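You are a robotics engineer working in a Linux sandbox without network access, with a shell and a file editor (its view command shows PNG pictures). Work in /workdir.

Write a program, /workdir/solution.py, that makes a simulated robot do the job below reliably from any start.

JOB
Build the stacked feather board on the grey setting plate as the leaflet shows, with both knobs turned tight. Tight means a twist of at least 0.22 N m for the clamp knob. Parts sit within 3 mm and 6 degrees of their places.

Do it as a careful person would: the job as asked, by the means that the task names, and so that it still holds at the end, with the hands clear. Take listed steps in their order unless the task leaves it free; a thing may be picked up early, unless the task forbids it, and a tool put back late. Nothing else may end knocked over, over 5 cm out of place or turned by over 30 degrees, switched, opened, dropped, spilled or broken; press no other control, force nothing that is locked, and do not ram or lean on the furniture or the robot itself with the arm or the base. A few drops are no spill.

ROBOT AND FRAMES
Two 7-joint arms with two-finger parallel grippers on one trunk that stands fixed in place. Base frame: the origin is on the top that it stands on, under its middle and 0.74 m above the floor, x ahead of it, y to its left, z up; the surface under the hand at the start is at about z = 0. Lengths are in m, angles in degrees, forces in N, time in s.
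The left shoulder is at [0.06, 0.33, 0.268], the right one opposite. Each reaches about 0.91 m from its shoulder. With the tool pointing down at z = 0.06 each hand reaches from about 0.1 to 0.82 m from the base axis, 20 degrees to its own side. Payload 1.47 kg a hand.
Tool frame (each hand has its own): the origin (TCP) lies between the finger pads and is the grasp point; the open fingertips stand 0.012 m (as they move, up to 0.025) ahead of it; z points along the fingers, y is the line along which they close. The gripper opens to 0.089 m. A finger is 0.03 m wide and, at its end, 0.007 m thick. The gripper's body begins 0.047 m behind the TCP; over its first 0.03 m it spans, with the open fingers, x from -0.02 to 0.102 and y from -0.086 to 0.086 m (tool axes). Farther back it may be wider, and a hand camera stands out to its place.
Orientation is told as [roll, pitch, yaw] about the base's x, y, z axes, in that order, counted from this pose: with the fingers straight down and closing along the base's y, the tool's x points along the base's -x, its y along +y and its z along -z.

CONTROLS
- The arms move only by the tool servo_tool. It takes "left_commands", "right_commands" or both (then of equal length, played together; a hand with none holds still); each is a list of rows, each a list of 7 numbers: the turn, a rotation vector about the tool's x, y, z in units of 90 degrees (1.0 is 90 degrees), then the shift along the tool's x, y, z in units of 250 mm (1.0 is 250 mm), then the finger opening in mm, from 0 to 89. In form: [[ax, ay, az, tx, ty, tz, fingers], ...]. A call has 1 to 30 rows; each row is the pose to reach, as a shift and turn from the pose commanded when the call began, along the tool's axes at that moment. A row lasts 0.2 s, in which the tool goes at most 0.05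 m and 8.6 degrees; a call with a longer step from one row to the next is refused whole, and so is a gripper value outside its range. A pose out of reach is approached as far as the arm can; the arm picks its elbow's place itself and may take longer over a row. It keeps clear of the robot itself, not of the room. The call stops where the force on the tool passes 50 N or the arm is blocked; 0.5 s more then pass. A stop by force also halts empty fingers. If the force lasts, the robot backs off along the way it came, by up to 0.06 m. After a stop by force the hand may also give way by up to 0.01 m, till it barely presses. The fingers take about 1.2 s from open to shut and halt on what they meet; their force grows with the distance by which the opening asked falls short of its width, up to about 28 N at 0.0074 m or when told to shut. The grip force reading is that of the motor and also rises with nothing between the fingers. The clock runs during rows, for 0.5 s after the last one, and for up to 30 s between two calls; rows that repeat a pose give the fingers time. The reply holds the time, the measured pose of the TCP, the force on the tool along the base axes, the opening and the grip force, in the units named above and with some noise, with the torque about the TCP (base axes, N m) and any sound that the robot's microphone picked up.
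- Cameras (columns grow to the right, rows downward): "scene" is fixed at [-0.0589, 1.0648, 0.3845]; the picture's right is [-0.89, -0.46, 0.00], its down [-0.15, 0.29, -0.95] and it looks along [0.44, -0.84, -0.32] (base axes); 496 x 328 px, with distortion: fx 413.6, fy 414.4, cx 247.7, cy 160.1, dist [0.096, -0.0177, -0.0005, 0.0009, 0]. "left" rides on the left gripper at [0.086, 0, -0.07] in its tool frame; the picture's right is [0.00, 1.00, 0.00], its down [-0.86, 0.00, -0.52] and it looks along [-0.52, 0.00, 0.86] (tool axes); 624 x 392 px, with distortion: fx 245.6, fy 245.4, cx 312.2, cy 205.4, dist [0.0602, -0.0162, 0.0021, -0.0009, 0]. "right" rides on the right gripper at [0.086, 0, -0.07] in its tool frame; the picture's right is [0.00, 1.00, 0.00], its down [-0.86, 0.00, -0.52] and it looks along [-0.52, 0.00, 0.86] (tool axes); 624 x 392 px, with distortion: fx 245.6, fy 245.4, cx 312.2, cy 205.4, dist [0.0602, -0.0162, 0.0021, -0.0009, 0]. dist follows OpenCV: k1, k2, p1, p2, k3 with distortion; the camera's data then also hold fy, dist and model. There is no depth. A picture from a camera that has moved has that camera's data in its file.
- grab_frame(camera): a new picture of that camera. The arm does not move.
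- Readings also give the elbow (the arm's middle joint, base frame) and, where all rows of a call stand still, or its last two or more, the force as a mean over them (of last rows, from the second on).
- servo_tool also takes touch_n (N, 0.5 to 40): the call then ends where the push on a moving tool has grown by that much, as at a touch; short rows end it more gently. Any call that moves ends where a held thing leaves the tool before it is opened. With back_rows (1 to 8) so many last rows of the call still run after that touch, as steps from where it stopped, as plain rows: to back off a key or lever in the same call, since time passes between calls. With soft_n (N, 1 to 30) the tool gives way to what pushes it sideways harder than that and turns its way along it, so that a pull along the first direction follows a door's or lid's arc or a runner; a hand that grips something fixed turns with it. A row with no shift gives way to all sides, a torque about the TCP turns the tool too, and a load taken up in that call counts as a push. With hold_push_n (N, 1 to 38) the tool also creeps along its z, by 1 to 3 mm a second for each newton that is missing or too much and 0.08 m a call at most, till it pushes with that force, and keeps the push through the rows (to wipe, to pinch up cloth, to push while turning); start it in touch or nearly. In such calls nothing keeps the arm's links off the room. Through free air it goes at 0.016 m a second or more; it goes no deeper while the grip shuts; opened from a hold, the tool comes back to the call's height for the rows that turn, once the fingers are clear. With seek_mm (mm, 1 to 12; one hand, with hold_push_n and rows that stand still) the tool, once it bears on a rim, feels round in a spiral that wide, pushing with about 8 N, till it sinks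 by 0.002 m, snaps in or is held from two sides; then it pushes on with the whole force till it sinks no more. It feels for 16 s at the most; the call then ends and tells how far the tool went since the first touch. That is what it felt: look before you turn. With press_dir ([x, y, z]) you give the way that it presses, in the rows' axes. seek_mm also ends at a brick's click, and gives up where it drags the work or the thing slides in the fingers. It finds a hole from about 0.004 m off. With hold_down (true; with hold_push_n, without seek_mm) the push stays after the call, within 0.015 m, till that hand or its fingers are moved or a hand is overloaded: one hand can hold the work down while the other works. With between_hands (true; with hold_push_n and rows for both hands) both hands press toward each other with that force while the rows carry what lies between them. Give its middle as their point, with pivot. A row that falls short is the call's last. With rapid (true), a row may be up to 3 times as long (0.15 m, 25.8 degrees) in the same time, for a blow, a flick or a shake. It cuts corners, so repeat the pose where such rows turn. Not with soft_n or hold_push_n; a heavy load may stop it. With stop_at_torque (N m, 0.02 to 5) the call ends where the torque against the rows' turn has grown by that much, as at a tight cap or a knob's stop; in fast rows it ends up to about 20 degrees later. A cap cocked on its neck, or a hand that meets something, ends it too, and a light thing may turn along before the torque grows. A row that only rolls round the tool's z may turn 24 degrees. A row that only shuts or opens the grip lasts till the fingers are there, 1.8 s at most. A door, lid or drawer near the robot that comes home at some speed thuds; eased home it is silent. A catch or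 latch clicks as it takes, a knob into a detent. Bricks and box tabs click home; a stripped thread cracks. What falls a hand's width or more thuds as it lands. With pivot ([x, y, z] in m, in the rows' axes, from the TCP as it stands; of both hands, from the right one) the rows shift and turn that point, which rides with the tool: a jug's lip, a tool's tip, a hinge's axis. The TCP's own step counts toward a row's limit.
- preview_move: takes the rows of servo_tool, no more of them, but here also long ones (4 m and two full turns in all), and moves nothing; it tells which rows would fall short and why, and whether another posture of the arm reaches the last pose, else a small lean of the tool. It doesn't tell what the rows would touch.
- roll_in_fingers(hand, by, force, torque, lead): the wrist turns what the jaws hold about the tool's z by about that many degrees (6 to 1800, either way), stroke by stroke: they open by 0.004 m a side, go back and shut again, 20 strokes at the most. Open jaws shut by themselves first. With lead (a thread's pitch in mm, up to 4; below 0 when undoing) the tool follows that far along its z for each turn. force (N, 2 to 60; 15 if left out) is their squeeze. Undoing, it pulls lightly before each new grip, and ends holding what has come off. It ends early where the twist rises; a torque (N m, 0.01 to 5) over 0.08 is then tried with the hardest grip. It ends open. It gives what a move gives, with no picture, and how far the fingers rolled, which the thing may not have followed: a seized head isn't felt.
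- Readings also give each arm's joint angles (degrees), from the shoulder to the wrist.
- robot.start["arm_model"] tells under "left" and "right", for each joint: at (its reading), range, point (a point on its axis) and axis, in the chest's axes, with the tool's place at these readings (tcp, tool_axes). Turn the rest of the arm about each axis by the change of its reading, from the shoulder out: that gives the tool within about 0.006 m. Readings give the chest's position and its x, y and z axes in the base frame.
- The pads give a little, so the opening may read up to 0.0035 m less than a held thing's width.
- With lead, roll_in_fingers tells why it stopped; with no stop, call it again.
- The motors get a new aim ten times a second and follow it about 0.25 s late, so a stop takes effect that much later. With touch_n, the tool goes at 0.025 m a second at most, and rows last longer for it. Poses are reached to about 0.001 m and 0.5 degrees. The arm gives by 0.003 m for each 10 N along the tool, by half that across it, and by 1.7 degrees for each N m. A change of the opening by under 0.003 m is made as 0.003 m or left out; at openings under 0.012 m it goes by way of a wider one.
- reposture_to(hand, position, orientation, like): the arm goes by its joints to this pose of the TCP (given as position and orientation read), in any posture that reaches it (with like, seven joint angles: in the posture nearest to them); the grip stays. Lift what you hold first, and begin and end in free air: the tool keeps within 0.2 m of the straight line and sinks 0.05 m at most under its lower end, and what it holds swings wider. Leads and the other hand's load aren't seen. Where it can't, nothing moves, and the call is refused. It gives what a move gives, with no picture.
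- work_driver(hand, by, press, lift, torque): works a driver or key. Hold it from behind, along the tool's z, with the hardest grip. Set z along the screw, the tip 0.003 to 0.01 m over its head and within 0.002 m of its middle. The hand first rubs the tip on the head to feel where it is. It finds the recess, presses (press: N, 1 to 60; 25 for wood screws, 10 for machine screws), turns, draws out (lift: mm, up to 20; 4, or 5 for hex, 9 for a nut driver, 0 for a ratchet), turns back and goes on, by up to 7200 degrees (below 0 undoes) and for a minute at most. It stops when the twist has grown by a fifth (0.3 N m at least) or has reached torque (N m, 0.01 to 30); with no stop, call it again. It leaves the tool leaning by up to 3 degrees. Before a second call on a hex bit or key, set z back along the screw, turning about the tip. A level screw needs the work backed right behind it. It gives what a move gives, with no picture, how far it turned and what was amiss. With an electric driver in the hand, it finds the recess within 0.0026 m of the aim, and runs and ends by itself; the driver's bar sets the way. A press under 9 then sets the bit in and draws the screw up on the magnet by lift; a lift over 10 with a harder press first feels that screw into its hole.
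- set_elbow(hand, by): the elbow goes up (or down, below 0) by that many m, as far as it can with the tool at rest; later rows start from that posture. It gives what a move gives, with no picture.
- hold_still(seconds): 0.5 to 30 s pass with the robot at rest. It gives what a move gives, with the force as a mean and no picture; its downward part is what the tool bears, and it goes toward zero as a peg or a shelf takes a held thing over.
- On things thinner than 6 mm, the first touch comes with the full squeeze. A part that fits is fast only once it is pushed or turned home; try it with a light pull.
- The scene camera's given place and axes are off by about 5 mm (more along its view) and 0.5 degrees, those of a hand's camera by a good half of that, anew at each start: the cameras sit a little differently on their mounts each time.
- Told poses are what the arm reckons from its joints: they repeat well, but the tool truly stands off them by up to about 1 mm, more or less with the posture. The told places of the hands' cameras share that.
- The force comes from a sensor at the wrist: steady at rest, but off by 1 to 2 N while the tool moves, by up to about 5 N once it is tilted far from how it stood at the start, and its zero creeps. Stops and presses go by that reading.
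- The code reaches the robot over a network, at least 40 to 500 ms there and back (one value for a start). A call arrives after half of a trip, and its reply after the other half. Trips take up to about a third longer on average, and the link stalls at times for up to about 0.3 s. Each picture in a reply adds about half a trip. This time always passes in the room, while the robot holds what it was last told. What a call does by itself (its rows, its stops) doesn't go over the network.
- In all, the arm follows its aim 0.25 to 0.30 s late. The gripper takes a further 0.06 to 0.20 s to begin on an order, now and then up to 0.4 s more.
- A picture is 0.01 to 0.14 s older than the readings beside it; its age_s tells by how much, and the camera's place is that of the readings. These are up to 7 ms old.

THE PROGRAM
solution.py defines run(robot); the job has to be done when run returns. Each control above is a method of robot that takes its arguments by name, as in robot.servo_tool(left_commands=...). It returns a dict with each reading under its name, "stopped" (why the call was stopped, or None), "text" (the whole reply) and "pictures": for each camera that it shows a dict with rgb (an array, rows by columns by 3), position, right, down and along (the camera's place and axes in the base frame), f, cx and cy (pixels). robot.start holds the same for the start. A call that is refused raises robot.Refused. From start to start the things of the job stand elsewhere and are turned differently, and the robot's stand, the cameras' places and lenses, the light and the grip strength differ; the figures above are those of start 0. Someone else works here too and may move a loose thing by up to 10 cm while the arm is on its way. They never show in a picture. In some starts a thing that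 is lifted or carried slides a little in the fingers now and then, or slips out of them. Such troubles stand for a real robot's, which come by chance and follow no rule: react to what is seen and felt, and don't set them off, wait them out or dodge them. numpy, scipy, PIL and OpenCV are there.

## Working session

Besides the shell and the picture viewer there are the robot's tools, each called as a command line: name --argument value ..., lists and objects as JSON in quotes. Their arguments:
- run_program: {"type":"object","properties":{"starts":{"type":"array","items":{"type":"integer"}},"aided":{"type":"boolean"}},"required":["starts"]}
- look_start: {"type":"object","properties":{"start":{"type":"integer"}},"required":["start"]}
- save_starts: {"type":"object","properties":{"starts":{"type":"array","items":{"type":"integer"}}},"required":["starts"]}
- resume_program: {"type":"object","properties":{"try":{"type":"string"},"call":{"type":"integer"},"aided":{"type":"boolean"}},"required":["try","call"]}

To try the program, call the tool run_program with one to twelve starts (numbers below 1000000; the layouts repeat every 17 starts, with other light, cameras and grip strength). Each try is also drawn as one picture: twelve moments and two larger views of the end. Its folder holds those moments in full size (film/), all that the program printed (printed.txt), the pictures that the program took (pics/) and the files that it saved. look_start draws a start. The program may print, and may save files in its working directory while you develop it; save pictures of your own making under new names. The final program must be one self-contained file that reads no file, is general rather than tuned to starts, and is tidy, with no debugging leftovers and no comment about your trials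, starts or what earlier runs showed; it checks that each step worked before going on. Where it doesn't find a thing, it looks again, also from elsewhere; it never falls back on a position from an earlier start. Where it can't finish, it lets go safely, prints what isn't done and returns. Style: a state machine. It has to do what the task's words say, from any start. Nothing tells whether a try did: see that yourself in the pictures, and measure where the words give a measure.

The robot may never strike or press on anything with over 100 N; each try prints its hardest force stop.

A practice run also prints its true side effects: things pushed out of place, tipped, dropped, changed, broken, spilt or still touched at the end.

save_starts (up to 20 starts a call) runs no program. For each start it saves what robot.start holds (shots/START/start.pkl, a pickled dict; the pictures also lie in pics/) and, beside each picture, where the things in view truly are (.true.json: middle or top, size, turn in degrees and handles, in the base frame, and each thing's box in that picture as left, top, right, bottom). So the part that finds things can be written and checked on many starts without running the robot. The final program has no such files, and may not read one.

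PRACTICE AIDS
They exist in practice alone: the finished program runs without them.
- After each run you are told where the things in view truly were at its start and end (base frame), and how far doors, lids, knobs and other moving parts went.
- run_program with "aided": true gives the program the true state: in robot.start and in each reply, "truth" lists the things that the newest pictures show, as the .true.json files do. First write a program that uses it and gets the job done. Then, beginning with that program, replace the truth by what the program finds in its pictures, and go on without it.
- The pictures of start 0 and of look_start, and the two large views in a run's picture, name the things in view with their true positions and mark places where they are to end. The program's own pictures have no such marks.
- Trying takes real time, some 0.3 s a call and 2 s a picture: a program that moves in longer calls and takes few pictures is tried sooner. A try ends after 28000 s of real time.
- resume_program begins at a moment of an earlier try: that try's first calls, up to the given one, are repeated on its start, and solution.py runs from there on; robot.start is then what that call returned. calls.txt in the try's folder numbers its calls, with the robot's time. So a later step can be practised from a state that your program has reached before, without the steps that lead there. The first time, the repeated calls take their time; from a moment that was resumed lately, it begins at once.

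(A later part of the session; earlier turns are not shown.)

```bash
cd /workdir && sed -n 1330,1720p solution.py
```

```text
    def step(self):
        return next(iter(self.steps_left), None)

    def seat(self, step):
        """The pose in which a step's part belongs, from the measured poses of the parts under it."""
        def under(other):
            return self.placed[other].pose if other in self.placed else self.seat(other)

        if step.shape is BAR:
            return self.plate @ GROOVE
        if step.shape is FEATHER:
            return under(Step(BODY, step.tier, 0)) @ flat(step.x * MM, -49.15 * MM, 3 * MM)
        on_body = 0 if step.shape is BODY else BODY.height
        return under(STEPS[0]) @ flat(step.x * MM, 0, TIER_Z[step.tier] + on_body)

    def mouth(self, step):
        """How high over its seat a step's part enters: the rim of its pocket, or the tips of the studs."""
        return FITTINGS[step.shape].mouth or GROOVE[2, 3] + STUD_TOP - self.seat(step)[2, 3]

    def finished_boxes(self):
        return [box for step in STEPS for box in Part(step.shape, self.seat(step)).boxes()]

    def askew(self):
        """Whether the top body has to be squared up before the next part goes on."""
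        step = Step(BODY, self.step.tier, 0)
        if step not in self.placed or self.tries["squaring", step] >= 4 or Step(KNOB, 1, STUD_X[0]) in self.placed:
            return False
        slots = apply(inv(self.seat(step)) @ self.placed[step].pose, lift([(x, 0) for x in STUD_X], 0))
        return np.abs(slots[:, 1]).max() > (0.003 if self.step.shape is FEATHER else 0.0012)

    def in_seat(self, step, T):
        """Whether a part at T sits where it belongs; a body may lie anywhere along its slots."""
        off = inv(self.seat(step)) @ T
        play = np.array({BAR: (4.5, 3.5, 2.5), BODY: (3.5, 8, 2.5)}.get(step.shape, (2.5, 2.5, 2.5))) * MM
        turn = wrap(yaw_of(off), step.shape.period) if step.shape.period > 90 else 0
        return all(np.abs(off[:3, 3]) < play) and abs(turn) < 6 and off[2, 2] > 0.995

    def build_in(self, step, part):
        if step not in self.placed:
            self.bench.loose.remove(part)
            self.bench.built.append(part)
            self.placed[step], part.fallen = part, False

    def lose(self, part, where):
        self.bench.lose(part, where[:2, 3])
        self.placed = {step: other for step, other in self.placed.items() if other is not part}

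    def holding(self):
        return abs(self.plan.arm.gap - self.plan.hold.width) < 4

    def check_grip(self):
        if not self.holding():
            raise Fault(f"the {self.plan.part.shape.name} is not between the fingers")

    def regrip(self):
        """Has a part that hangs askew put down and taken anew, unless that has not helped."""
        self.tries["grip", self.plan.step] += 1
        if self.tries["grip", self.plan.step] <= 3:
            raise Fault(f"the {self.plan.part.shape.name} has slid in the fingers")

    # ---- getting about

    def planner(self, arm, but=None, others_parked=True, more=()):
        if self.bench:
            boxes = self.bench.boxes(but)
        else:
            boxes = [block(0, 0, 0, 3000, 3000, 200), block(980, 0, 0, 1000, 3000, 480)]
        for other in self.arms:
            if other is not arm:
                boxes = boxes + other.chain.column(65) + [TRUNK]
                if not others_parked:
                    T, links = other.chain.balls(other.joints)
                    boxes += [(pose(ball[:3]), np.zeros(3), ball[3])
                              for ball in [*links, *carried(T, hand_balls(89))] if ball[3] > 0.012]
        return Planner(arm.chain, boxes + list(more))

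    def travel(self, arm, joints, goal, make_room=True):
        """Takes an arm by its joints to a posture, after parking the other one."""
        for other in self.arms:
            if make_room and other is not arm and other not in self.parked:
                self.park(other)
        balls, held = hand_balls(round(arm.opening)), None
        if self.in_hand is not None and arm is self.plan.arm:
            held = self.plan.part
            balls = np.vstack([balls, load_balls(held.shape, self.in_hand)])
        planner = self.planner(arm, held, others_parked=False)
        for detours in range(3):
            if stops := planner.route(arm.joints, joints, balls, detours):
                self.parked.discard(arm)
                with contextlib.suppress(self.robot.Refused):
                    for stop in stops[:-1]:
                        arm.reposture(stop, arm.chain.forward(stop)[0])
                    return arm.reposture(joints, goal)
        raise OutOfReach(f"the {arm.hand} arm has no clear route")

    def park(self, arm):
        bearing = np.copysign(52, arm.chain.base[1])
        goal = flat(*arm.chain.base, 0.3, bearing) @ flat(0.42, 0, 0, 180) @ DOWN
        self.travel(arm, arm.chain.posture(goal, 0), goal, make_room=False)
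        self.parked.add(arm)

    def look_from(self, arm, x, y, z, yaw):
        """A view from this place, or None where the arm cannot get there."""
        goal = flat(x, y, z, yaw) @ DOWN
        planner = self.planner(arm)
        joints = planner.stance(goal)[0] if planner.hand_gap(goal, hand_balls(89)) > 0.01 else None
        if joints is None:
            return None
        try:
            self.travel(arm, joints, goal)
        except OutOfReach:
            return None
        if arm.opening < 89:
            arm.set_fingers(89)
        return arm.look()

    def look_at(self, place, arm, yaws=None, height=0.13, back=0.02):
        """A view of a place from the first of these sides that the arm can get to, or None."""
        for yaw in yaws or yaw_of(arm.aim @ DOWN) + np.array([0, 40, -40, 90, -90, 180]):
            if view := self.look_from(arm, *(flat(*place, height, yaw) @ flat(-back, 0))[:3, 3], yaw):
                return view
        return None

    def look_round(self, place, height, back):
        """Views of a place from three sides, as far as an arm gets there."""
        views = []
        for arm in sorted(self.crew, key=lambda arm: norm(arm.chain.base - place) + 0.2 * (arm in self.parked)):
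            out = place - arm.chain.base
            for side in np.degrees(np.arctan2(out[1], out[0])) + np.array([60, 180, 300]):
                view = (self.look_at(place, arm, [side, side + 35, side - 35], height, back)
                        or self.look_at(place, arm, [side, side + 35, side - 35], height + 0.07, back - 0.04))
                views += [view] if view else []
            if len(views) > 1:
                break
        return views

    # ---- making plans

    def toll(self, arm, goal):
        """How much has gone wrong for an arm at or near a pose of its tool."""
        return sum(weight * np.exp(-(norm(T[:3, 3] - goal[:3, 3]) / 0.03) ** 2)
                   * (0.2 + np.exp(-(norm(turn_of(inv(T) @ goal)) / 12) ** 2))
                   for other, T, weight in self.setbacks if other is arm)

    def reach(self, planner, arm, goal, opening, least=0.003):
        return planner.reach(goal, opening, least) if self.toll(arm, goal) < MOST_TOLL else None

    def placings(self, arm, step):
        """For each hold with which the arm can fit the step's part: hold, reach and target."""
        planner, seat, found = self.planner(arm), self.seat(step), []
        wrist = -arm.chain.wrist_sense * STROKE / 2 if step.shape is KNOB else 0
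        known = {}
        for hold in FITTING_HOLDS[step.shape]:
            options = []
            for turn in range(0, 360, 36 if step.shape is KNOB else step.shape.period or 30):
                target = seat @ flat(0, 0, 0, turn)
                goal = raised(target, FITTINGS[step.shape].let_go) @ hold.frame
                key = (goal.round(5) + 0.0).tobytes()
                if key not in known:
                    known[key] = self.reach(planner, arm, goal, hold.width + 6, 0.0015)
                if known[key]:
                    cost = abs(known[key].joints[6] - wrist) / 90 + self.toll(arm, goal)
                    options.append((cost, turn, known[key], target))
            if options:
                found.append((hold, *min(options)[2:]))
        return found

    def fitting_plan(self, step, parts, placings, strained):
        """The best way to take one of the parts straight to its seat, or None."""
        plans = []
        for part, arm in itertools.product(parts, placings):
            planner = self.planner(arm, part)
            for hold, place, target in placings[arm]:
                pick = not part.fallen and self.reach(planner, arm, part.pose @ hold.frame, hold.opening)
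                if pick and pick.strained <= strained:
                    cost = (hold.cost + self.toll(arm, pick.goal) + self.toll(arm, place.goal) + (arm in self.parked)
                            + max(0, 1 - pick.gap / 0.01) + 1.5 * place.strained
                            + abs(pick.joints[6] - place.joints[6]) / 500)
                    plans.append((cost, Plan(arm, part, hold, pick, place, target, step)))
        return min(plans, key=lambda pair: pair[0])[1] if plans else None

    def picks(self, part, holds, strained, more=()):
        """The ways to lift a part from where it lies, the handiest first: cost, arm, hold and reach."""
        planners = {arm: self.planner(arm, part, more=more) for arm in self.crew}
        ways = [(hold.cost + self.toll(arm, part.pose @ hold.frame), arm, hold) for arm in self.crew for hold in holds]
        for cost, arm, hold in sorted(ways, key=lambda way: way[0]):
            pick = self.reach(planners[arm], arm, part.pose @ hold.frame, hold.opening)
            if pick and pick.strained <= strained:
                yield cost + 3 * max(0, 1 - pick.gap / 0.012), arm, hold, pick

    def effort(self, part, more=()):
        """The cost of the handiest way to lift an upright part."""
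        picks = itertools.islice(self.picks(part, SHIFTING_HOLDS[part.shape], True, more), 6)
        return min((cost + 2 * pick.strained for cost, _, _, pick in picks), default=np.inf)

    def shifting_plan(self, part, holds, strained, takers, lying=np.eye(4)):
        """A way to lay the part where one of the takers, pairs of arm and hold, gets it with ease; or None."""
        def easy(arm, goal, opening, least):
            reach = self.reach(planners[arm], arm, goal, opening, least)
            return reach if reach and not reach.strained else None

        picks = sorted(itertools.islice(self.picks(part, holds, strained), 8), key=lambda way: way[0])
        planners = {arm: self.planner(arm, part, more=self.finished_boxes()) for arm in self.crew}
        room, skin = planners[self.crew[0]].room_and_foot, SKINS[part.shape][:, :4] * (1, 1, 1, 0)
        for spot, yaw in itertools.product(self.bench.free_spots(part)[:120:3] if picks else (), range(0, 360, 30)):
            target = flat(*spot, yaw)
            if room.gap(carried(target @ lying, skin)) > 0.015 and any(
                    easy(arm, target @ lying @ hold.frame, hold.opening, 0.004 if part.fallen else 0.01)
                    for arm, hold in takers):
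                for _, arm, hold, pick in picks:
                    if place := easy(arm, target @ hold.landing, hold.opening, 0.003):
                        return Plan(arm, part, hold, pick, place, target @ lying, None)
        return None

    def aside_plan(self, part, strained):
        """A way to put an upright part where it is easy to get at, or None."""
        takers = [(self.crew[0], FITTING_HOLDS[part.shape][0])]
        return self.shifting_plan(part, SHIFTING_HOLDS[part.shape], strained, takers)

    def righting_plan(self, part, strained):
        """A way to turn a fallen part nearer to upright, or else to lay it where that can be done; or None."""
        for lying, holds in fallen_holds(part):
            if upright(part.shape, lying):
                lying, onward, then = np.eye(4), None, FITTING_HOLDS[part.shape][:2]
            else:
                onward, then = next(fallen_holds(Part(part.shape, lying)), (lying, []))
            takers = [(arm, hold) for hold in sorted(then, key=lambda hold: hold.cost)[:2] for arm in self.crew]
            if not np.array_equal(onward, lying) and (plan := self.shifting_plan(part, holds, strained, takers, lying)):
                return plan
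        return None

    def pinching_plan(self, part):
        """A way to get a part that no proper hold reaches out onto the open table, or None."""
        lying = flat(*-part.middle[:2], -part.floor) @ part.pose
        holds = pinches(part, lying)
        takers = [(arm, hold) for hold in sorted(holds, key=lambda hold: hold.cost)[:1] for arm in self.crew]
        return self.shifting_plan(part, holds, True, takers, lying)

    def clearing_plan(self):
        """A way to right a fallen part, or to shift one that the board would make hard to get at; or None."""
        for part, strained in itertools.product(self.bench.loose, (False, True)):
            if part in self.handy or self.tries["clearing", part] >= 3:
                continue
            if not part.fallen and (part.shape is BAR or self.effort(part, self.finished_boxes())
                                    < np.clip(self.effort(part) + 1, 3, 10)):
                self.handy.add(part)
                continue
            plan = (self.righting_plan if part.fallen else self.aside_plan)(part, strained)
            if strained and not plan:
                plan = self.pinching_plan(part)
            self.tries["clearing", part] += bool(plan or strained)
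            if plan:
                return plan
        return None

    def freeing_plan(self, parts):
        """A way to shift a neighbour that keeps the fingers from these parts, or None."""
        skin = np.vstack([apply(part.pose, SKINS[part.shape][:, :3]) for part in parts])
        for other in self.bench.loose:
            near = Solids(other.boxes()).gap(np.column_stack([skin, np.zeros(len(skin))])) < 0.03
            if near and not (other.fallen or other in parts or self.tries["freeing", other]):
                self.tries["freeing", other] += 1
                if plan := self.aside_plan(other, False) or self.aside_plan(other, True):
                    return plan
        return None

    def go_down_on(self, step, T, holds, wrist):
        """Brings open fingers down around a part that is built in, as if it lay at T."""
        part, options = self.placed[step], []
        for arm, hold in itertools.product(self.crew, holds):
            if reach := self.reach(self.planner(arm, part), arm, T @ hold.frame, hold.opening):
                cost = (hold.cost + self.toll(arm, reach.goal) + (arm in self.parked) + 2 * reach.strained
                        + abs(reach.joints[6] - arm.chain.wrist_sense * wrist) / 90)
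                options.append((cost, Plan(arm, part, hold, reach, reach, T, step)))
        if not options:
            raise Fault(f"the {part.shape.name} on the board cannot be reached")
        self.plan = min(options, key=lambda pair: pair[0])[1]
        arm, _, hold, reach = self.plan[:4]
        self.travel(arm, reach.joints, reach.hover)
        arm.set_fingers(hold.opening)
        arm.glide(raised(reach.goal, 0.025))
        if arm.feel(reach.goal, 3):
            raise Fault(f"the fingers met something beside the {part.shape.name}")

    # ---- states: getting to know the bench

    def seek_plate(self):
        left, right = self.arms
        for arm, y, yaw in ((left, 0.17, 0), (left, 0.5, 0), (left, 0.3, 90), (right, -0.2, -20), (left, 0.62, 90)):
            view = self.look_from(arm, 0.3, y, 0.26, yaw)
            self.plate = best_of(detect(view, PLATE, ahead_of(view), 0.3), 0) if view else None
            if self.plate is not None:
                self.views.append((arm, view))
                return self.survey
        raise Fault("the setting plate is not in sight")

    def survey(self):
        """Each arm that reaches the plate looks over its side of the bench and checks its camera on the plate."""
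        x, y = self.plate[:2, 3]
        crew = [arm for arm in self.arms if norm(arm.chain.base - (x, y)) < 0.7]
        stations = [(y + dy, np.copysign(90, dy)) for dy in (0.3, 0.13, 0.01, -0.1, -0.27, -0.44)]
        for arm in crew:
            views = [self.look_from(arm, 0.34, station, 0.26, yaw) for station, yaw in stations
                     if arm is min(crew, key=lambda other: abs(other.chain.base[1] - station))]
            self.views += [(arm, view) for view in views if view]
            views = [self.look_from(arm, x + dx, y + dy, z, yaw) for dx, dy, z, yaw in (
                (0, -0.05, 0.2, -90), (0.03, 0, 0.15, 180), (0, 0.04, 0.17, 90), (0.03, -0.02, 0.2, 20),
                (0.02, -0.16, 0.18, 90))]
            views = [view for view in views if view] + [view for owner, view in self.views
                                                        if owner is arm and apart(view.camera, self.plate) < 0.3]
            if len(views) < 3:
                continue
            mount, plate, match = calibrate(views, self.plate)
            if match > 0.7:
                arm.mount[:], self.plate = mount, plate
                self.crew.append(arm)
        if not self.crew:
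            raise Fault("the setting plate cannot be measured")
        feet = [TRUNK] + [box for arm in self.arms for box in arm.chain.column()]
        self.bench = Bench([view for _, view in self.views], self.plate, feet)
        return self.choose

    def search(self):
        """Has the whole bench looked over for the next step's part."""
        self.tries["search", self.step] += 1
        if self.tries["search", self.step] > 2:
            print(f"No {self.step.shape.name} is to be found.")
            return self.give_up
        self.sightings = []
        self.bench.hints += [(self.step.shape, place) for place in self.bench.patches()]
        return self.choose

    def hunt(self):
        """Looks round a place where a missing part may have got to.

        What was sighted before in vain counts less; something doubtful off to the side gets a look of its own."""
        shape, place = self.bench.hints.pop()
        views = self.look_round(place, 0.2, 0)
        for view in views:
            if self.bench.lacks(shape):
                self.bench.update(view, place, 0.18)
        finds = self.bench.find_fallen(views, shape, place, 0.18, self.seat(self.step))
        T = best_of([(T, match - 0.15 * sum(apart(T, other) < 0.015 for other in self.sightings))
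                     for T, match in finds], 0.35)
        if T is None:
            T = best_of([(T, match) for T, match in finds if apart(T, flat(*place)) > 0.08], 0.15)
            if T is not None and self.tries["second look", self.step] < 4:
                self.tries["second look", self.step] += 1
                self.bench.hints.append((shape, T[:2, 3]))
            return self.choose
        self.bench.hints.append((shape, place))
        self.sightings.append(T)
        self.sighted = Part(shape, T, fallen=True)
        return self.examine

    def examine(self):
        """Sees from close by whether a fallen part is there and how it lies; it may after all be in its seat."""
        part, step = self.sighted, self.step
        middle = part.middle
        self.bench.loose.append(part)
        views = self.look_round(middle[:2], middle[2] + 0.12, 0.07)
        self.bench.loose.remove(part)
        T = best_of(self.bench.find_fallen(views, part.shape, middle[:2], 0.06, self.seat(step),
                                           [(*middle[:2], part.floor)]), 0.2)
        if T is None:
            return self.choose
        part.pose = T
        self.bench.loose.append(part)
        if step.shape is part.shape is not KNOB and self.in_seat(step, part.pose):
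            self.build_in(step, part)
            part.pose = self.seat(step)
        return self.choose

    # ---- states: fetching a part

    def choose(self):
        """Picks the part, the arm and the hold for the next step, or for a part that has to be shifted first."""
        step, self.plan = self.step, None
        self.bench.hints = [(shape, place) for shape, place in self.bench.hints if self.bench.lacks(shape)]
        self.tries["choice"] += 1
        if step is None:
            return self.finish
        if self.tries["choice"] > MOST_CHOICES:
            return self.give_up
        if self.bench.hints:
            return self.hunt
        if step in self.slack:
            return self.regain_knob
        self.plan = self.clearing_plan()
        if self.plan:
            return self.approach
```

```bash
cd /workdir && sed -n 1720,1935p solution.py
```

```text
            return self.approach
        if self.askew():
            return self.square_up
        parts = [part for part in self.bench.loose if part.shape is step.shape]
        if not parts:
            return self.search
        placings = {arm: self.placings(arm, step) for arm in self.crew}
        fitters = [(arm, hold) for arm in self.crew for hold, _, _ in placings[arm]]
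        for strained in (False, True) if fitters else ():
            self.plan = self.plan or self.fitting_plan(step, parts, placings, strained)
            for part in [part for part in parts if not part.fallen]:
                self.plan = self.plan or self.shifting_plan(part, SHIFTING_HOLDS[part.shape], strained, fitters)
        self.plan = self.plan or self.freeing_plan(parts)
        for part in parts if fitters else ():
            self.plan = self.plan or self.pinching_plan(part)
        if not self.plan:
            for part in parts if fitters else ():
                self.lose(part, part.pose)
            self.setbacks = [(arm, T, weight / 2) for arm, T, weight in self.setbacks]
            self.faults += 6
            raise Fault(f"no {step.shape.name} can be brought to its seat")
        return self.approach

    def approach(self):
        """Looks at the part from above; it or its neighbours may have been moved since they were last seen."""
        arm, part, hold, pick, place = self.plan[:5]
        view = self.look_at(part.pose[:2, 3], arm) if tilt_of(pick.goal) > 30 and not part.fallen else None
        self.travel(arm, pick.joints, pick.hover)
        if not arm.can_reach(place.hover):
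            self.setbacks.append((arm, place.goal, 3))
            self.plan = None
            raise Fault(f"the {arm.hand} arm could not bring the {part.shape.name} to its place")
        arm.set_fingers(hold.opening)
        view = view or arm.look()
        shown = self.bench.update(view, part.pose[:2, 3])
        if part in self.bench.loose and not (part.fallen or part in shown):
            arm.glide(raised(pick.goal, 0.07))
            shown = self.bench.update(arm.look(), part.pose[:2, 3])
        if part not in (self.bench.loose if part.fallen else shown):
            self.lose(part, part.pose)
            raise Fault(f"the {part.shape.name} is not where it was")
        pick = self.planner(arm, part).reach(part.pose @ hold.frame, hold.opening, 0.001)
        if not pick:
            raise Fault(f"there is no room to take the {part.shape.name} this way")
        self.plan = self.plan._replace(pick=pick)
        return self.take

    def take(self):
        """Goes down, makes sure from close by that the part is still there, grips and lifts it."""
        arm, part, hold, pick = self.plan[:4]
        if not arm.can_glide(pick.goal):
            raise OutOfReach(f"the {part.shape.name} is out of reach this way")
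        self.tries["taking", part] += 1
        arm.glide(pick.hover)
        arm.glide(raised(pick.goal, 0.03))
        if not part.fallen:
            view = arm.look()
            close = self.bench.refit(view, part, (2, 2, 0, 0, 0, 2 if part.shape.period else 0))
            if close.seen > 0.3 and (close.match < 0.35 or apart(close.pose, part.pose) > 0.003):
                raise Fault(f"the {part.shape.name} has been moved")
        if arm.feel(pick.goal, 4):
            raise Fault(f"the fingers met something beside the {part.shape.name}")
        arm.set_fingers(0)
        if not hold.exact:
            hold.width = round(np.clip(arm.gap, 7, hold.width + 2))
        self.check_grip()
        self.tries["taking", part] = 0
        self.in_hand = inv(raised(pick.goal, arm.pose[2, 3] - pick.goal[2, 3])) @ part.pose
        arm.rise(pick.hover[2, 3])
        return self.carry

    def carry(self):
        arm, place = self.plan.arm, self.plan.place
        self.check_grip()
        self.travel(arm, place.joints, place.hover)
        self.check_grip()
        self.attempt = 0
        return self.line_up if self.plan.step else self.set_down

    def set_down(self):
        """Puts the held part on the table and sees whether it stands there."""
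        arm, part, hold, _, place, target, _ = self.plan
        arm.glide(raised(place.goal, 0.03))
        arm.feel(place.goal, 3)
        arm.set_fingers(hold.opening)
        part.pose, self.in_hand = target, None
        arm.rise(place.hover[2, 3])
        if not upright(part.shape, target):
            self.lose(part, target)
            return self.choose
        part.pose, part.fallen = flat(*target[:2, 3], 0, yaw_of(target)), False
        view = self.look_at(target[:2, 3], arm) or arm.look()
        if part not in self.bench.update(view, target[:2, 3]):
            self.lose(part, target)
            if self.bench.lacks(part.shape):
                raise Fault(f"the {part.shape.name} does not stand where it was put")
        return self.choose

    # ---- states: fitting a part

    def line_up(self):
        """Holds the part over its seat and measures both in one picture."""
        arm, part, _, _, _, target, step = self.plan
        if self.attempt == len(FITTINGS[part.shape].offsets):
            raise Fault(f"the {part.shape.name} does not go in")
        over = raised(target, self.mouth(step) + 0.012) @ inv(self.in_hand)
        if self.attempt:
            arm.glide(over)
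        elif arm.feel(over, 4):
            raise Fault(f"the {part.shape.name} met something above its seat")
        self.check_grip()
        view = arm.look()
        part.pose = view.tool @ self.in_hand
        if step.shape is FEATHER:
            base = self.placed[Step(BODY, step.tier, 0)]
            found = self.bench.refit(view, base, (2, 2, 1.5, 0, 0, 1))
        else:
            base, found = self.bench.plate, self.bench.refit_plate(view)
        guess, seen = raised(part.pose, found.pose[2, 3] - base.pose[2, 3]), self.bench.masked(view, part)
        held = fit([(seen, edges) for edges in silhouette(view, part.shape, guess)], guess,
                   (3, 1, 0, 0, 0, 0), (12, 8, 5, 3, 2.5), inv(self.in_hand))
        shift = self.in_hand[:3, :3] @ (inv(guess) @ held.pose)[:3, 3]
        if held.match < 0.3 or not -0.003 < shift[0] < 0.0017:
            self.regrip()
        self.seen_seat = found.pose @ inv(base.pose) @ target @ inv(guess) @ part.pose
        self.in_hand = self.in_hand @ inv(guess) @ held.pose
        return self.enter

    def enter(self):
        """Tries the part's leading end in the mouth of its seat, with a light touch; the bar goes in end first."""
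        arm, part, hold, _, _, _, step = self.plan
        fitting = FITTINGS[part.shape]
        side = np.sign(hold.frame[0, 3]) * (part.shape is BAR)
        lead = np.array([0.095 * side, 0.0065 * (part.shape is FEATHER), 0])
        dip = pose(lead * 0.98, (0, 2 * side, 0)) @ inv(pose(lead)) if side else np.eye(4)
        mouth = self.seen_seat @ flat(*np.array(fitting.offsets[self.attempt]) * MM, self.mouth(step))
        goal, point = mouth @ dip @ inv(self.in_hand), apply(self.in_hand, lead)
        before = arm.force
        touched = (arm.settle(raised(goal, 0.0018), point, 0.25 * MM)
                   or arm.feel(raised(arm.aim, -0.006), fitting.force, 0.0013)
                   or arm.force[2] - before[2] > 0.3 * fitting.force)
        if touched and arm.miss(goal, point)[2] > 0.0016:
            self.regrip()
        if part.shape is BAR and not touched:
            arm.glide(arm.aim @ self.in_hand @ flat(side * 0.0023, 0) @ inv(self.in_hand), 0.001)
            touched = arm.feel(mouth @ flat(side * 0.0003, 0, -0.0022) @ inv(self.in_hand), 5, 0.001)
        if part.shape is SPACER and touched:
            arm.servo([arm.aim] * 2, hold_push_n=6, seek_mm=4)
            touched = arm.pose[2, 3] > goal[2, 3] - 0.003
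        self.attempt += 1
        return self.line_up if touched else self.start_thread if part.shape is KNOB else self.lower

    def lower(self):
        """Lowers the part to its seat and lets go; one that binds on the way is drawn out for another try."""
        arm, part, hold, _, place, _, step = self.plan
        fitting = FITTINGS[part.shape]
        goal = raised(self.seen_seat, fitting.let_go) @ inv(self.in_hand)
        touched = arm.feel(raised(arm.aim, goal[2, 3] - arm.pose[2, 3]), fitting.force + 2)
        self.check_grip()
        short = arm.pose[2, 3] - goal[2, 3]
        if touched and short > 0.0015:
            arm.rise(goal[2, 3] + self.mouth(step) + 0.012)
            if short < 0.005:
                self.regrip()
            return self.line_up
        arm.set_fingers(hold.width + 6)
        self.in_hand = None
        self.build_in(step, part)
        arm.glide(raised(arm.aim, 0.02), 0.01)
        arm.rise(place.hover[2, 3])
        return self.check

    def square_up(self):
        """Shuts the jaws on the back rail of the top body, which draws it to the middle of its slots."""
        step = Step(BODY, self.step.tier, 0)
        self.tries["squaring", step] += 1
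        self.go_down_on(step, self.seat(step), [hold for hold in FITTING_HOLDS[BODY] if hold.frame[1, 3] > 0], 0)
        arm, _, hold, reach = self.plan[:4]
        arm.settle(reach.goal, np.zeros(3), 0.3 * MM)
        arm.set_fingers(0)
        arm.set_fingers(hold.width + 8)
        arm.rise(reach.hover[2, 3])
        return self.check

    def check(self):
        """Sees whether the part lies in its seat, and where the body under it has got to."""
        arm, part, _, _, _, _, step = self.plan
        view = arm.look()
        view.tool = self.plate @ inv(self.bench.refit_plate(view).pose) @ view.tool
        for other in dict.fromkeys([Step(BODY, step.tier, 0), step] if step.shape is not BAR else [step]):
            if other == step:
                part.pose = self.seat(step)
            found = self.bench.refit(view, self.placed[other], (2, 2, 0, 0, 0, 2 if other.shape.period > 90 else 0))
            self.placed[other].pose = found.pose
        seated = found.match > (0.2 if part.shape is KNOB else 0.4) and self.in_seat(step, found.pose)
        if found.seen > 0.25 and not seated:
            if part.shape is KNOB:
                self.slack.add(step)
            elif self.tries["squaring", step] == 0:
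                self.lose(part, part.pose)
            raise Fault(f"the {part.shape.name} is not in its seat")
        if part.shape is BAR:
            part.pose = self.seat(step) @ flat(*np.clip((inv(self.seat(step)) @ part.pose)[:2, 3], -BAR_PLAY, BAR_PLAY))
        return self.choose

    # ---- states: turning a knob

    def start_thread(self):
        """Sets the knob on the thread and turns it on a little."""
        arm, part, hold, _, _, _, step = self.plan
        if not arm.feel(raised(arm.aim, -0.008), 3, 0.002):
            raise Fault("the knob does not meet its thread")
        arm.twist((arm.pose @ self.in_hand)[:2, 3], STROKE / 2, 8, PITCH)
        self.check_grip()
        part.pose, self.in_hand = arm.pose @ self.in_hand, None
        self.build_in(step, part)
```

```bash
cd /workdir && grep -l "no clear route" runs/0{36,38,40}_*/log.txt runs/038_*/printed.txt 2>/dev/null; grep -B3 -A3 "no clear route" runs/040_start69/log.txt | cut -c1-170 | head -60; head -5 runs/044_start86/calls.txt; cat runs/044_start86/printed.txt; sed -n 1,80p dev/lib.py
```

```text
runs/036_start39/log.txt
runs/036_start49/log.txt
runs/040_start69/log.txt
runs/040_start73/log.txt
runs/040_start81/log.txt
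runs/038_start64/printed.txt
runs/038_start67/printed.txt
runs/038_start68/printed.txt
   refused left [ 10.   8.   2. 107. -22.  80.  67.] [array([ 13.,   8.,  -1., 107., -22.,  80.,  67.]), array([ 76.,  28.,   1.,  97., -43.,  86., 134.])]
   refused left [ 30. -27.  -1. 136.  -0.  71.  68.] [array([ 29., -27.,  -0., 136.,   0.,  71.,  68.]), array([ 76.,  28.,   1.,  97., -43.,  86., 134.])]
   refused left [ 55. -27.   2. 136.   1.  71.  98.] [array([ 29., -27.,  -0., 136.,  -0.,  71.,  68.]), array([ 58., -27.,  -0., 136.,  -0.,  71.,  99.]), array([ 76.,  
approach: the left arm has no clear route
[recover call 145 t 277]
[choose call 149 t 280]
   fallen [0.79]
--
   refused left [ 51.  10.  -2. 123.   0.  47. 113.] [array([ 77.,  30.,   1.,  94., -42.,  87., 134.])]
   refused left [ 53. -27.   2. 136.   1.  71. 102.] [array([ 55., -27.,   0., 136.,   0.,  71., 103.]), array([ 77.,  30.,   1.,  94., -42.,  87., 134.])]
   refused left [ 55. -27.   3. 135.   1.  72. 100.] [array([ 55., -27.,   0., 136.,   0.,  71., 103.]), array([ 59., -27.,  -0., 136.,  -0.,  71., 101.]), array([ 77.,  
approach: the left arm has no clear route
[recover call 165 t 320]
[choose call 168 t 322]
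   fallen [0.79]
1 2.4 s reposture_to
2 4.8 s reposture_to
3 8.7 s reposture_to
4 12.7 s reposture_to
5 13.0 s grab_frame
carry: the left arm has no clear route
carry: the left arm has no clear route
carry: the left arm has no clear route
carry: the left arm has no clear route
The feather board is built.
import glob,pickle,json,time,sys
exec(''.join(open(f).read() for f in sorted(glob.glob('/workdir/src/[a-z]_*.py'))))
np.set_printoptions(precision=3,suppress=True,linewidth=170)
def load(f): return pickle.load(open(f,'rb'))
_a=np.radians(31.1); CAM=np.eye(4); CAM[:3,:3]=np.array([[0,1,0],[-np.cos(_a),0,-np.sin(_a)],[-np.sin(_a),0,np.cos(_a)]]).T; CAM[:3,3]=[0.086,0,-0.07]
def mkview(p,g=88.8): return View(p,camera_frame(p)@inv(CAM),CAM,g)
OFF={'feather':(-0.008,-0.0115),'feather board body':(0,-0.007),'clamp knob':(0.002,0),'spacer':(0,0),'mitre bar':(0,0)}
SH={'feather':FEATHER,'feather board body':BODY,'clamp knob':KNOB,'spacer':SPACER,'mitre bar':BAR}
def true_pose(t): return flat(t['centre'][0],t['centre'][1],t['foot_top_z'][0],t['yaw'])@flat(-OFF[t['name']][0],-OFF[t['name']][1])
def overlay(v,items,k=2.0,crop=None,mask=False,gamma=1.0):
    im=v.rgb[...,::-1].copy()
    if mask: im[v.hidden]=im[v.hidden]*0.7+[40,0,40]
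    im=cv2.resize((255*(im/255)**gamma).clip(0,255).astype(np.uint8),None,fx=k,fy=k,interpolation=cv2.INTER_CUBIC)
    for P,col in items:
        for u in v.project(P): cv2.circle(im,tuple(int(x) for x in ((u+0.5)*k-0.5)*16),12,col,-1,cv2.LINE_AA,4)
    if crop: im=im[int(crop[1]*k):int(crop[3]*k),int(crop[0]*k):int(crop[2]*k)]
    return im[::-1,::-1]
def sheet(ims,n,name='a'):
    ims=list(ims)
    while len(ims)%n: ims.append(ims[0]*0)
    cv2.imwrite(f'/workdir/v/{name}.png',np.vstack([np.hstack(ims[i:i+n]) for i in range(0,len(ims),n)]))
class Fake:
    def __init__(s,start): s.start=start
def survey(s):
    d=load(sorted(glob.glob(f'/workdir/runs/00[789]_start{s}/survey.pkl'))[-1])
    arms={h:Arm(Fake(d['start']),h) for h in ('left','right')}
    truth={}
    for w in d['views']:
        arms[w['hand']].pose=w['pose']; w['view']=arms[w['hand']].view_of(w['pic'])
    for t in sum([w['truth'] or [] for w in d['views']],list(d['start'].get('truth',[]))):
        truth[(t['name'],tuple(np.round(t['centre'],3)))]=t
    return d,arms,list(truth.values())
SN={s.name:s for s in (PLATE,BAR,BODY,FEATHER,SPACER,KNOB)}
def views(run):
    L=load(sorted(glob.glob(f"/workdir/runs/{run}*/views.pkl"),key=len)[0])
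    for w in L:
        w['view']=View(dict(rgb=w['rgb'],f=w['focal'][0],fy=w['focal'][1],cx=w['centre'][0],cy=w['centre'][1],dist=w['dist']),w['tool'],w['mount'],w['gap'])
    return L
def show(w,k=1.25,crop=None,gamma=0.8,mask=False):
    sh=SN[w['shape']] if 'shape' in w else STEPS[w['step']].shape; it=[]
    if 'held' in w: it.append((apply(w['held'],sh.edges[:,:3]),(0,0,255)))
    elif w['in_hand'] is not None: it.append((apply(w['tool']@w['in_hand'],sh.edges[:,:3]),(0,255,255)))
    if 'base' in w: it.append((apply(w['base'],(BODY if sh is FEATHER else PLATE).edges[:,:3]),(255,0,0)))
    im=np.ascontiguousarray(overlay(w['view'],it,k,crop,mask,gamma)); cv2.putText(im,f"{w['tag']} s{w['step']} c{w['call']}",(5,15),0,0.5,(255,255,255)); return im
def state(run,call):
    class U(pickle.Unpickler):
        def persistent_load(s,k): return None if k=='robot' else SN[k[6:]] if k.startswith('shape:') else globals()[k[6:]]
    j=U(open(sorted(glob.glob(f"/workdir/runs/{run}*/state_{call}.pkl"),key=len)[0],'rb')).load()[0]
    j.bench.feet=[TRUNK]+[b for a in j.arms for b in a.chain.column()]; j.handy=getattr(j,'handy',set()); j.sightings=[]; j.bench.hints=getattr(j.bench,"hints",[]); return j
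def pic(run,pat,mount=None,gap=88):
    out=[]
    for f in sorted(glob.glob(f'/workdir/runs/{run}*/pics/{pat}.png')):
        p=json.load(open(f[:-4]+'.json')); p['rgb']=cv2.imread(f)[...,::-1]; out.append((f,mkview(p,gap)))
    return out
def benchmap(b,extra=(),k=700):
    im=np.full((int(0.85*k),int(1.7*k),3),255,np.uint8)
    px=lambda P: np.stack([(0.9-P[...,1])*k,(0.85-P[...,0])*k],-1).round().astype(np.int32)
    u=px(b.cells[b.bare]); ok=(u[:,0]>=0)&(u[:,0]<im.shape[1])&(u[:,1]>=0)&(u[:,1]<im.shape[0]); 
    for q in u[ok]: cv2.circle(im,tuple(map(int,q)),2,(190,220,235),-1)
    for boxes,col in ((b.fixtures,(0,0,255)),([x for p in b.loose for x in p.boxes()],(0,120,0)),([x for p in b.built for x in p.boxes()],(200,0,0))):
        for box in boxes: cv2.polylines(im,[cv2.convexHull(px(corners_of(box)))],True,col,1)
    for P in extra: cv2.circle(im,tuple(map(int,px(np.array(P)))),5,(255,0,255),2)
    return im
Part.fallen=False
def find_plate(views): return best_of([p for v in views for p in detect(v,PLATE,ahead_of(v),0.3)],0)
def numbered(run,n,gap=88): return pic(run,f'{n:03d}_*',gap=gap)[0][1]
def rebuild(run,nums):
    vs=[numbered(run,n) for n in nums]; plate=find_plate(vs[:1])
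    plate=fit([(vs[0],plate_edges(vs[0],plate))],plate,(4,4,0,0,0,1),(12,8,5,3,2),broad=True).pose
    m=load('/workdir/shots/0/start.pkl'); ch=[Chain(m,h) for h in ('left','right')]
    return Bench(vs,plate,[TRUNK]+[b for c in ch for b in c.column()])
```

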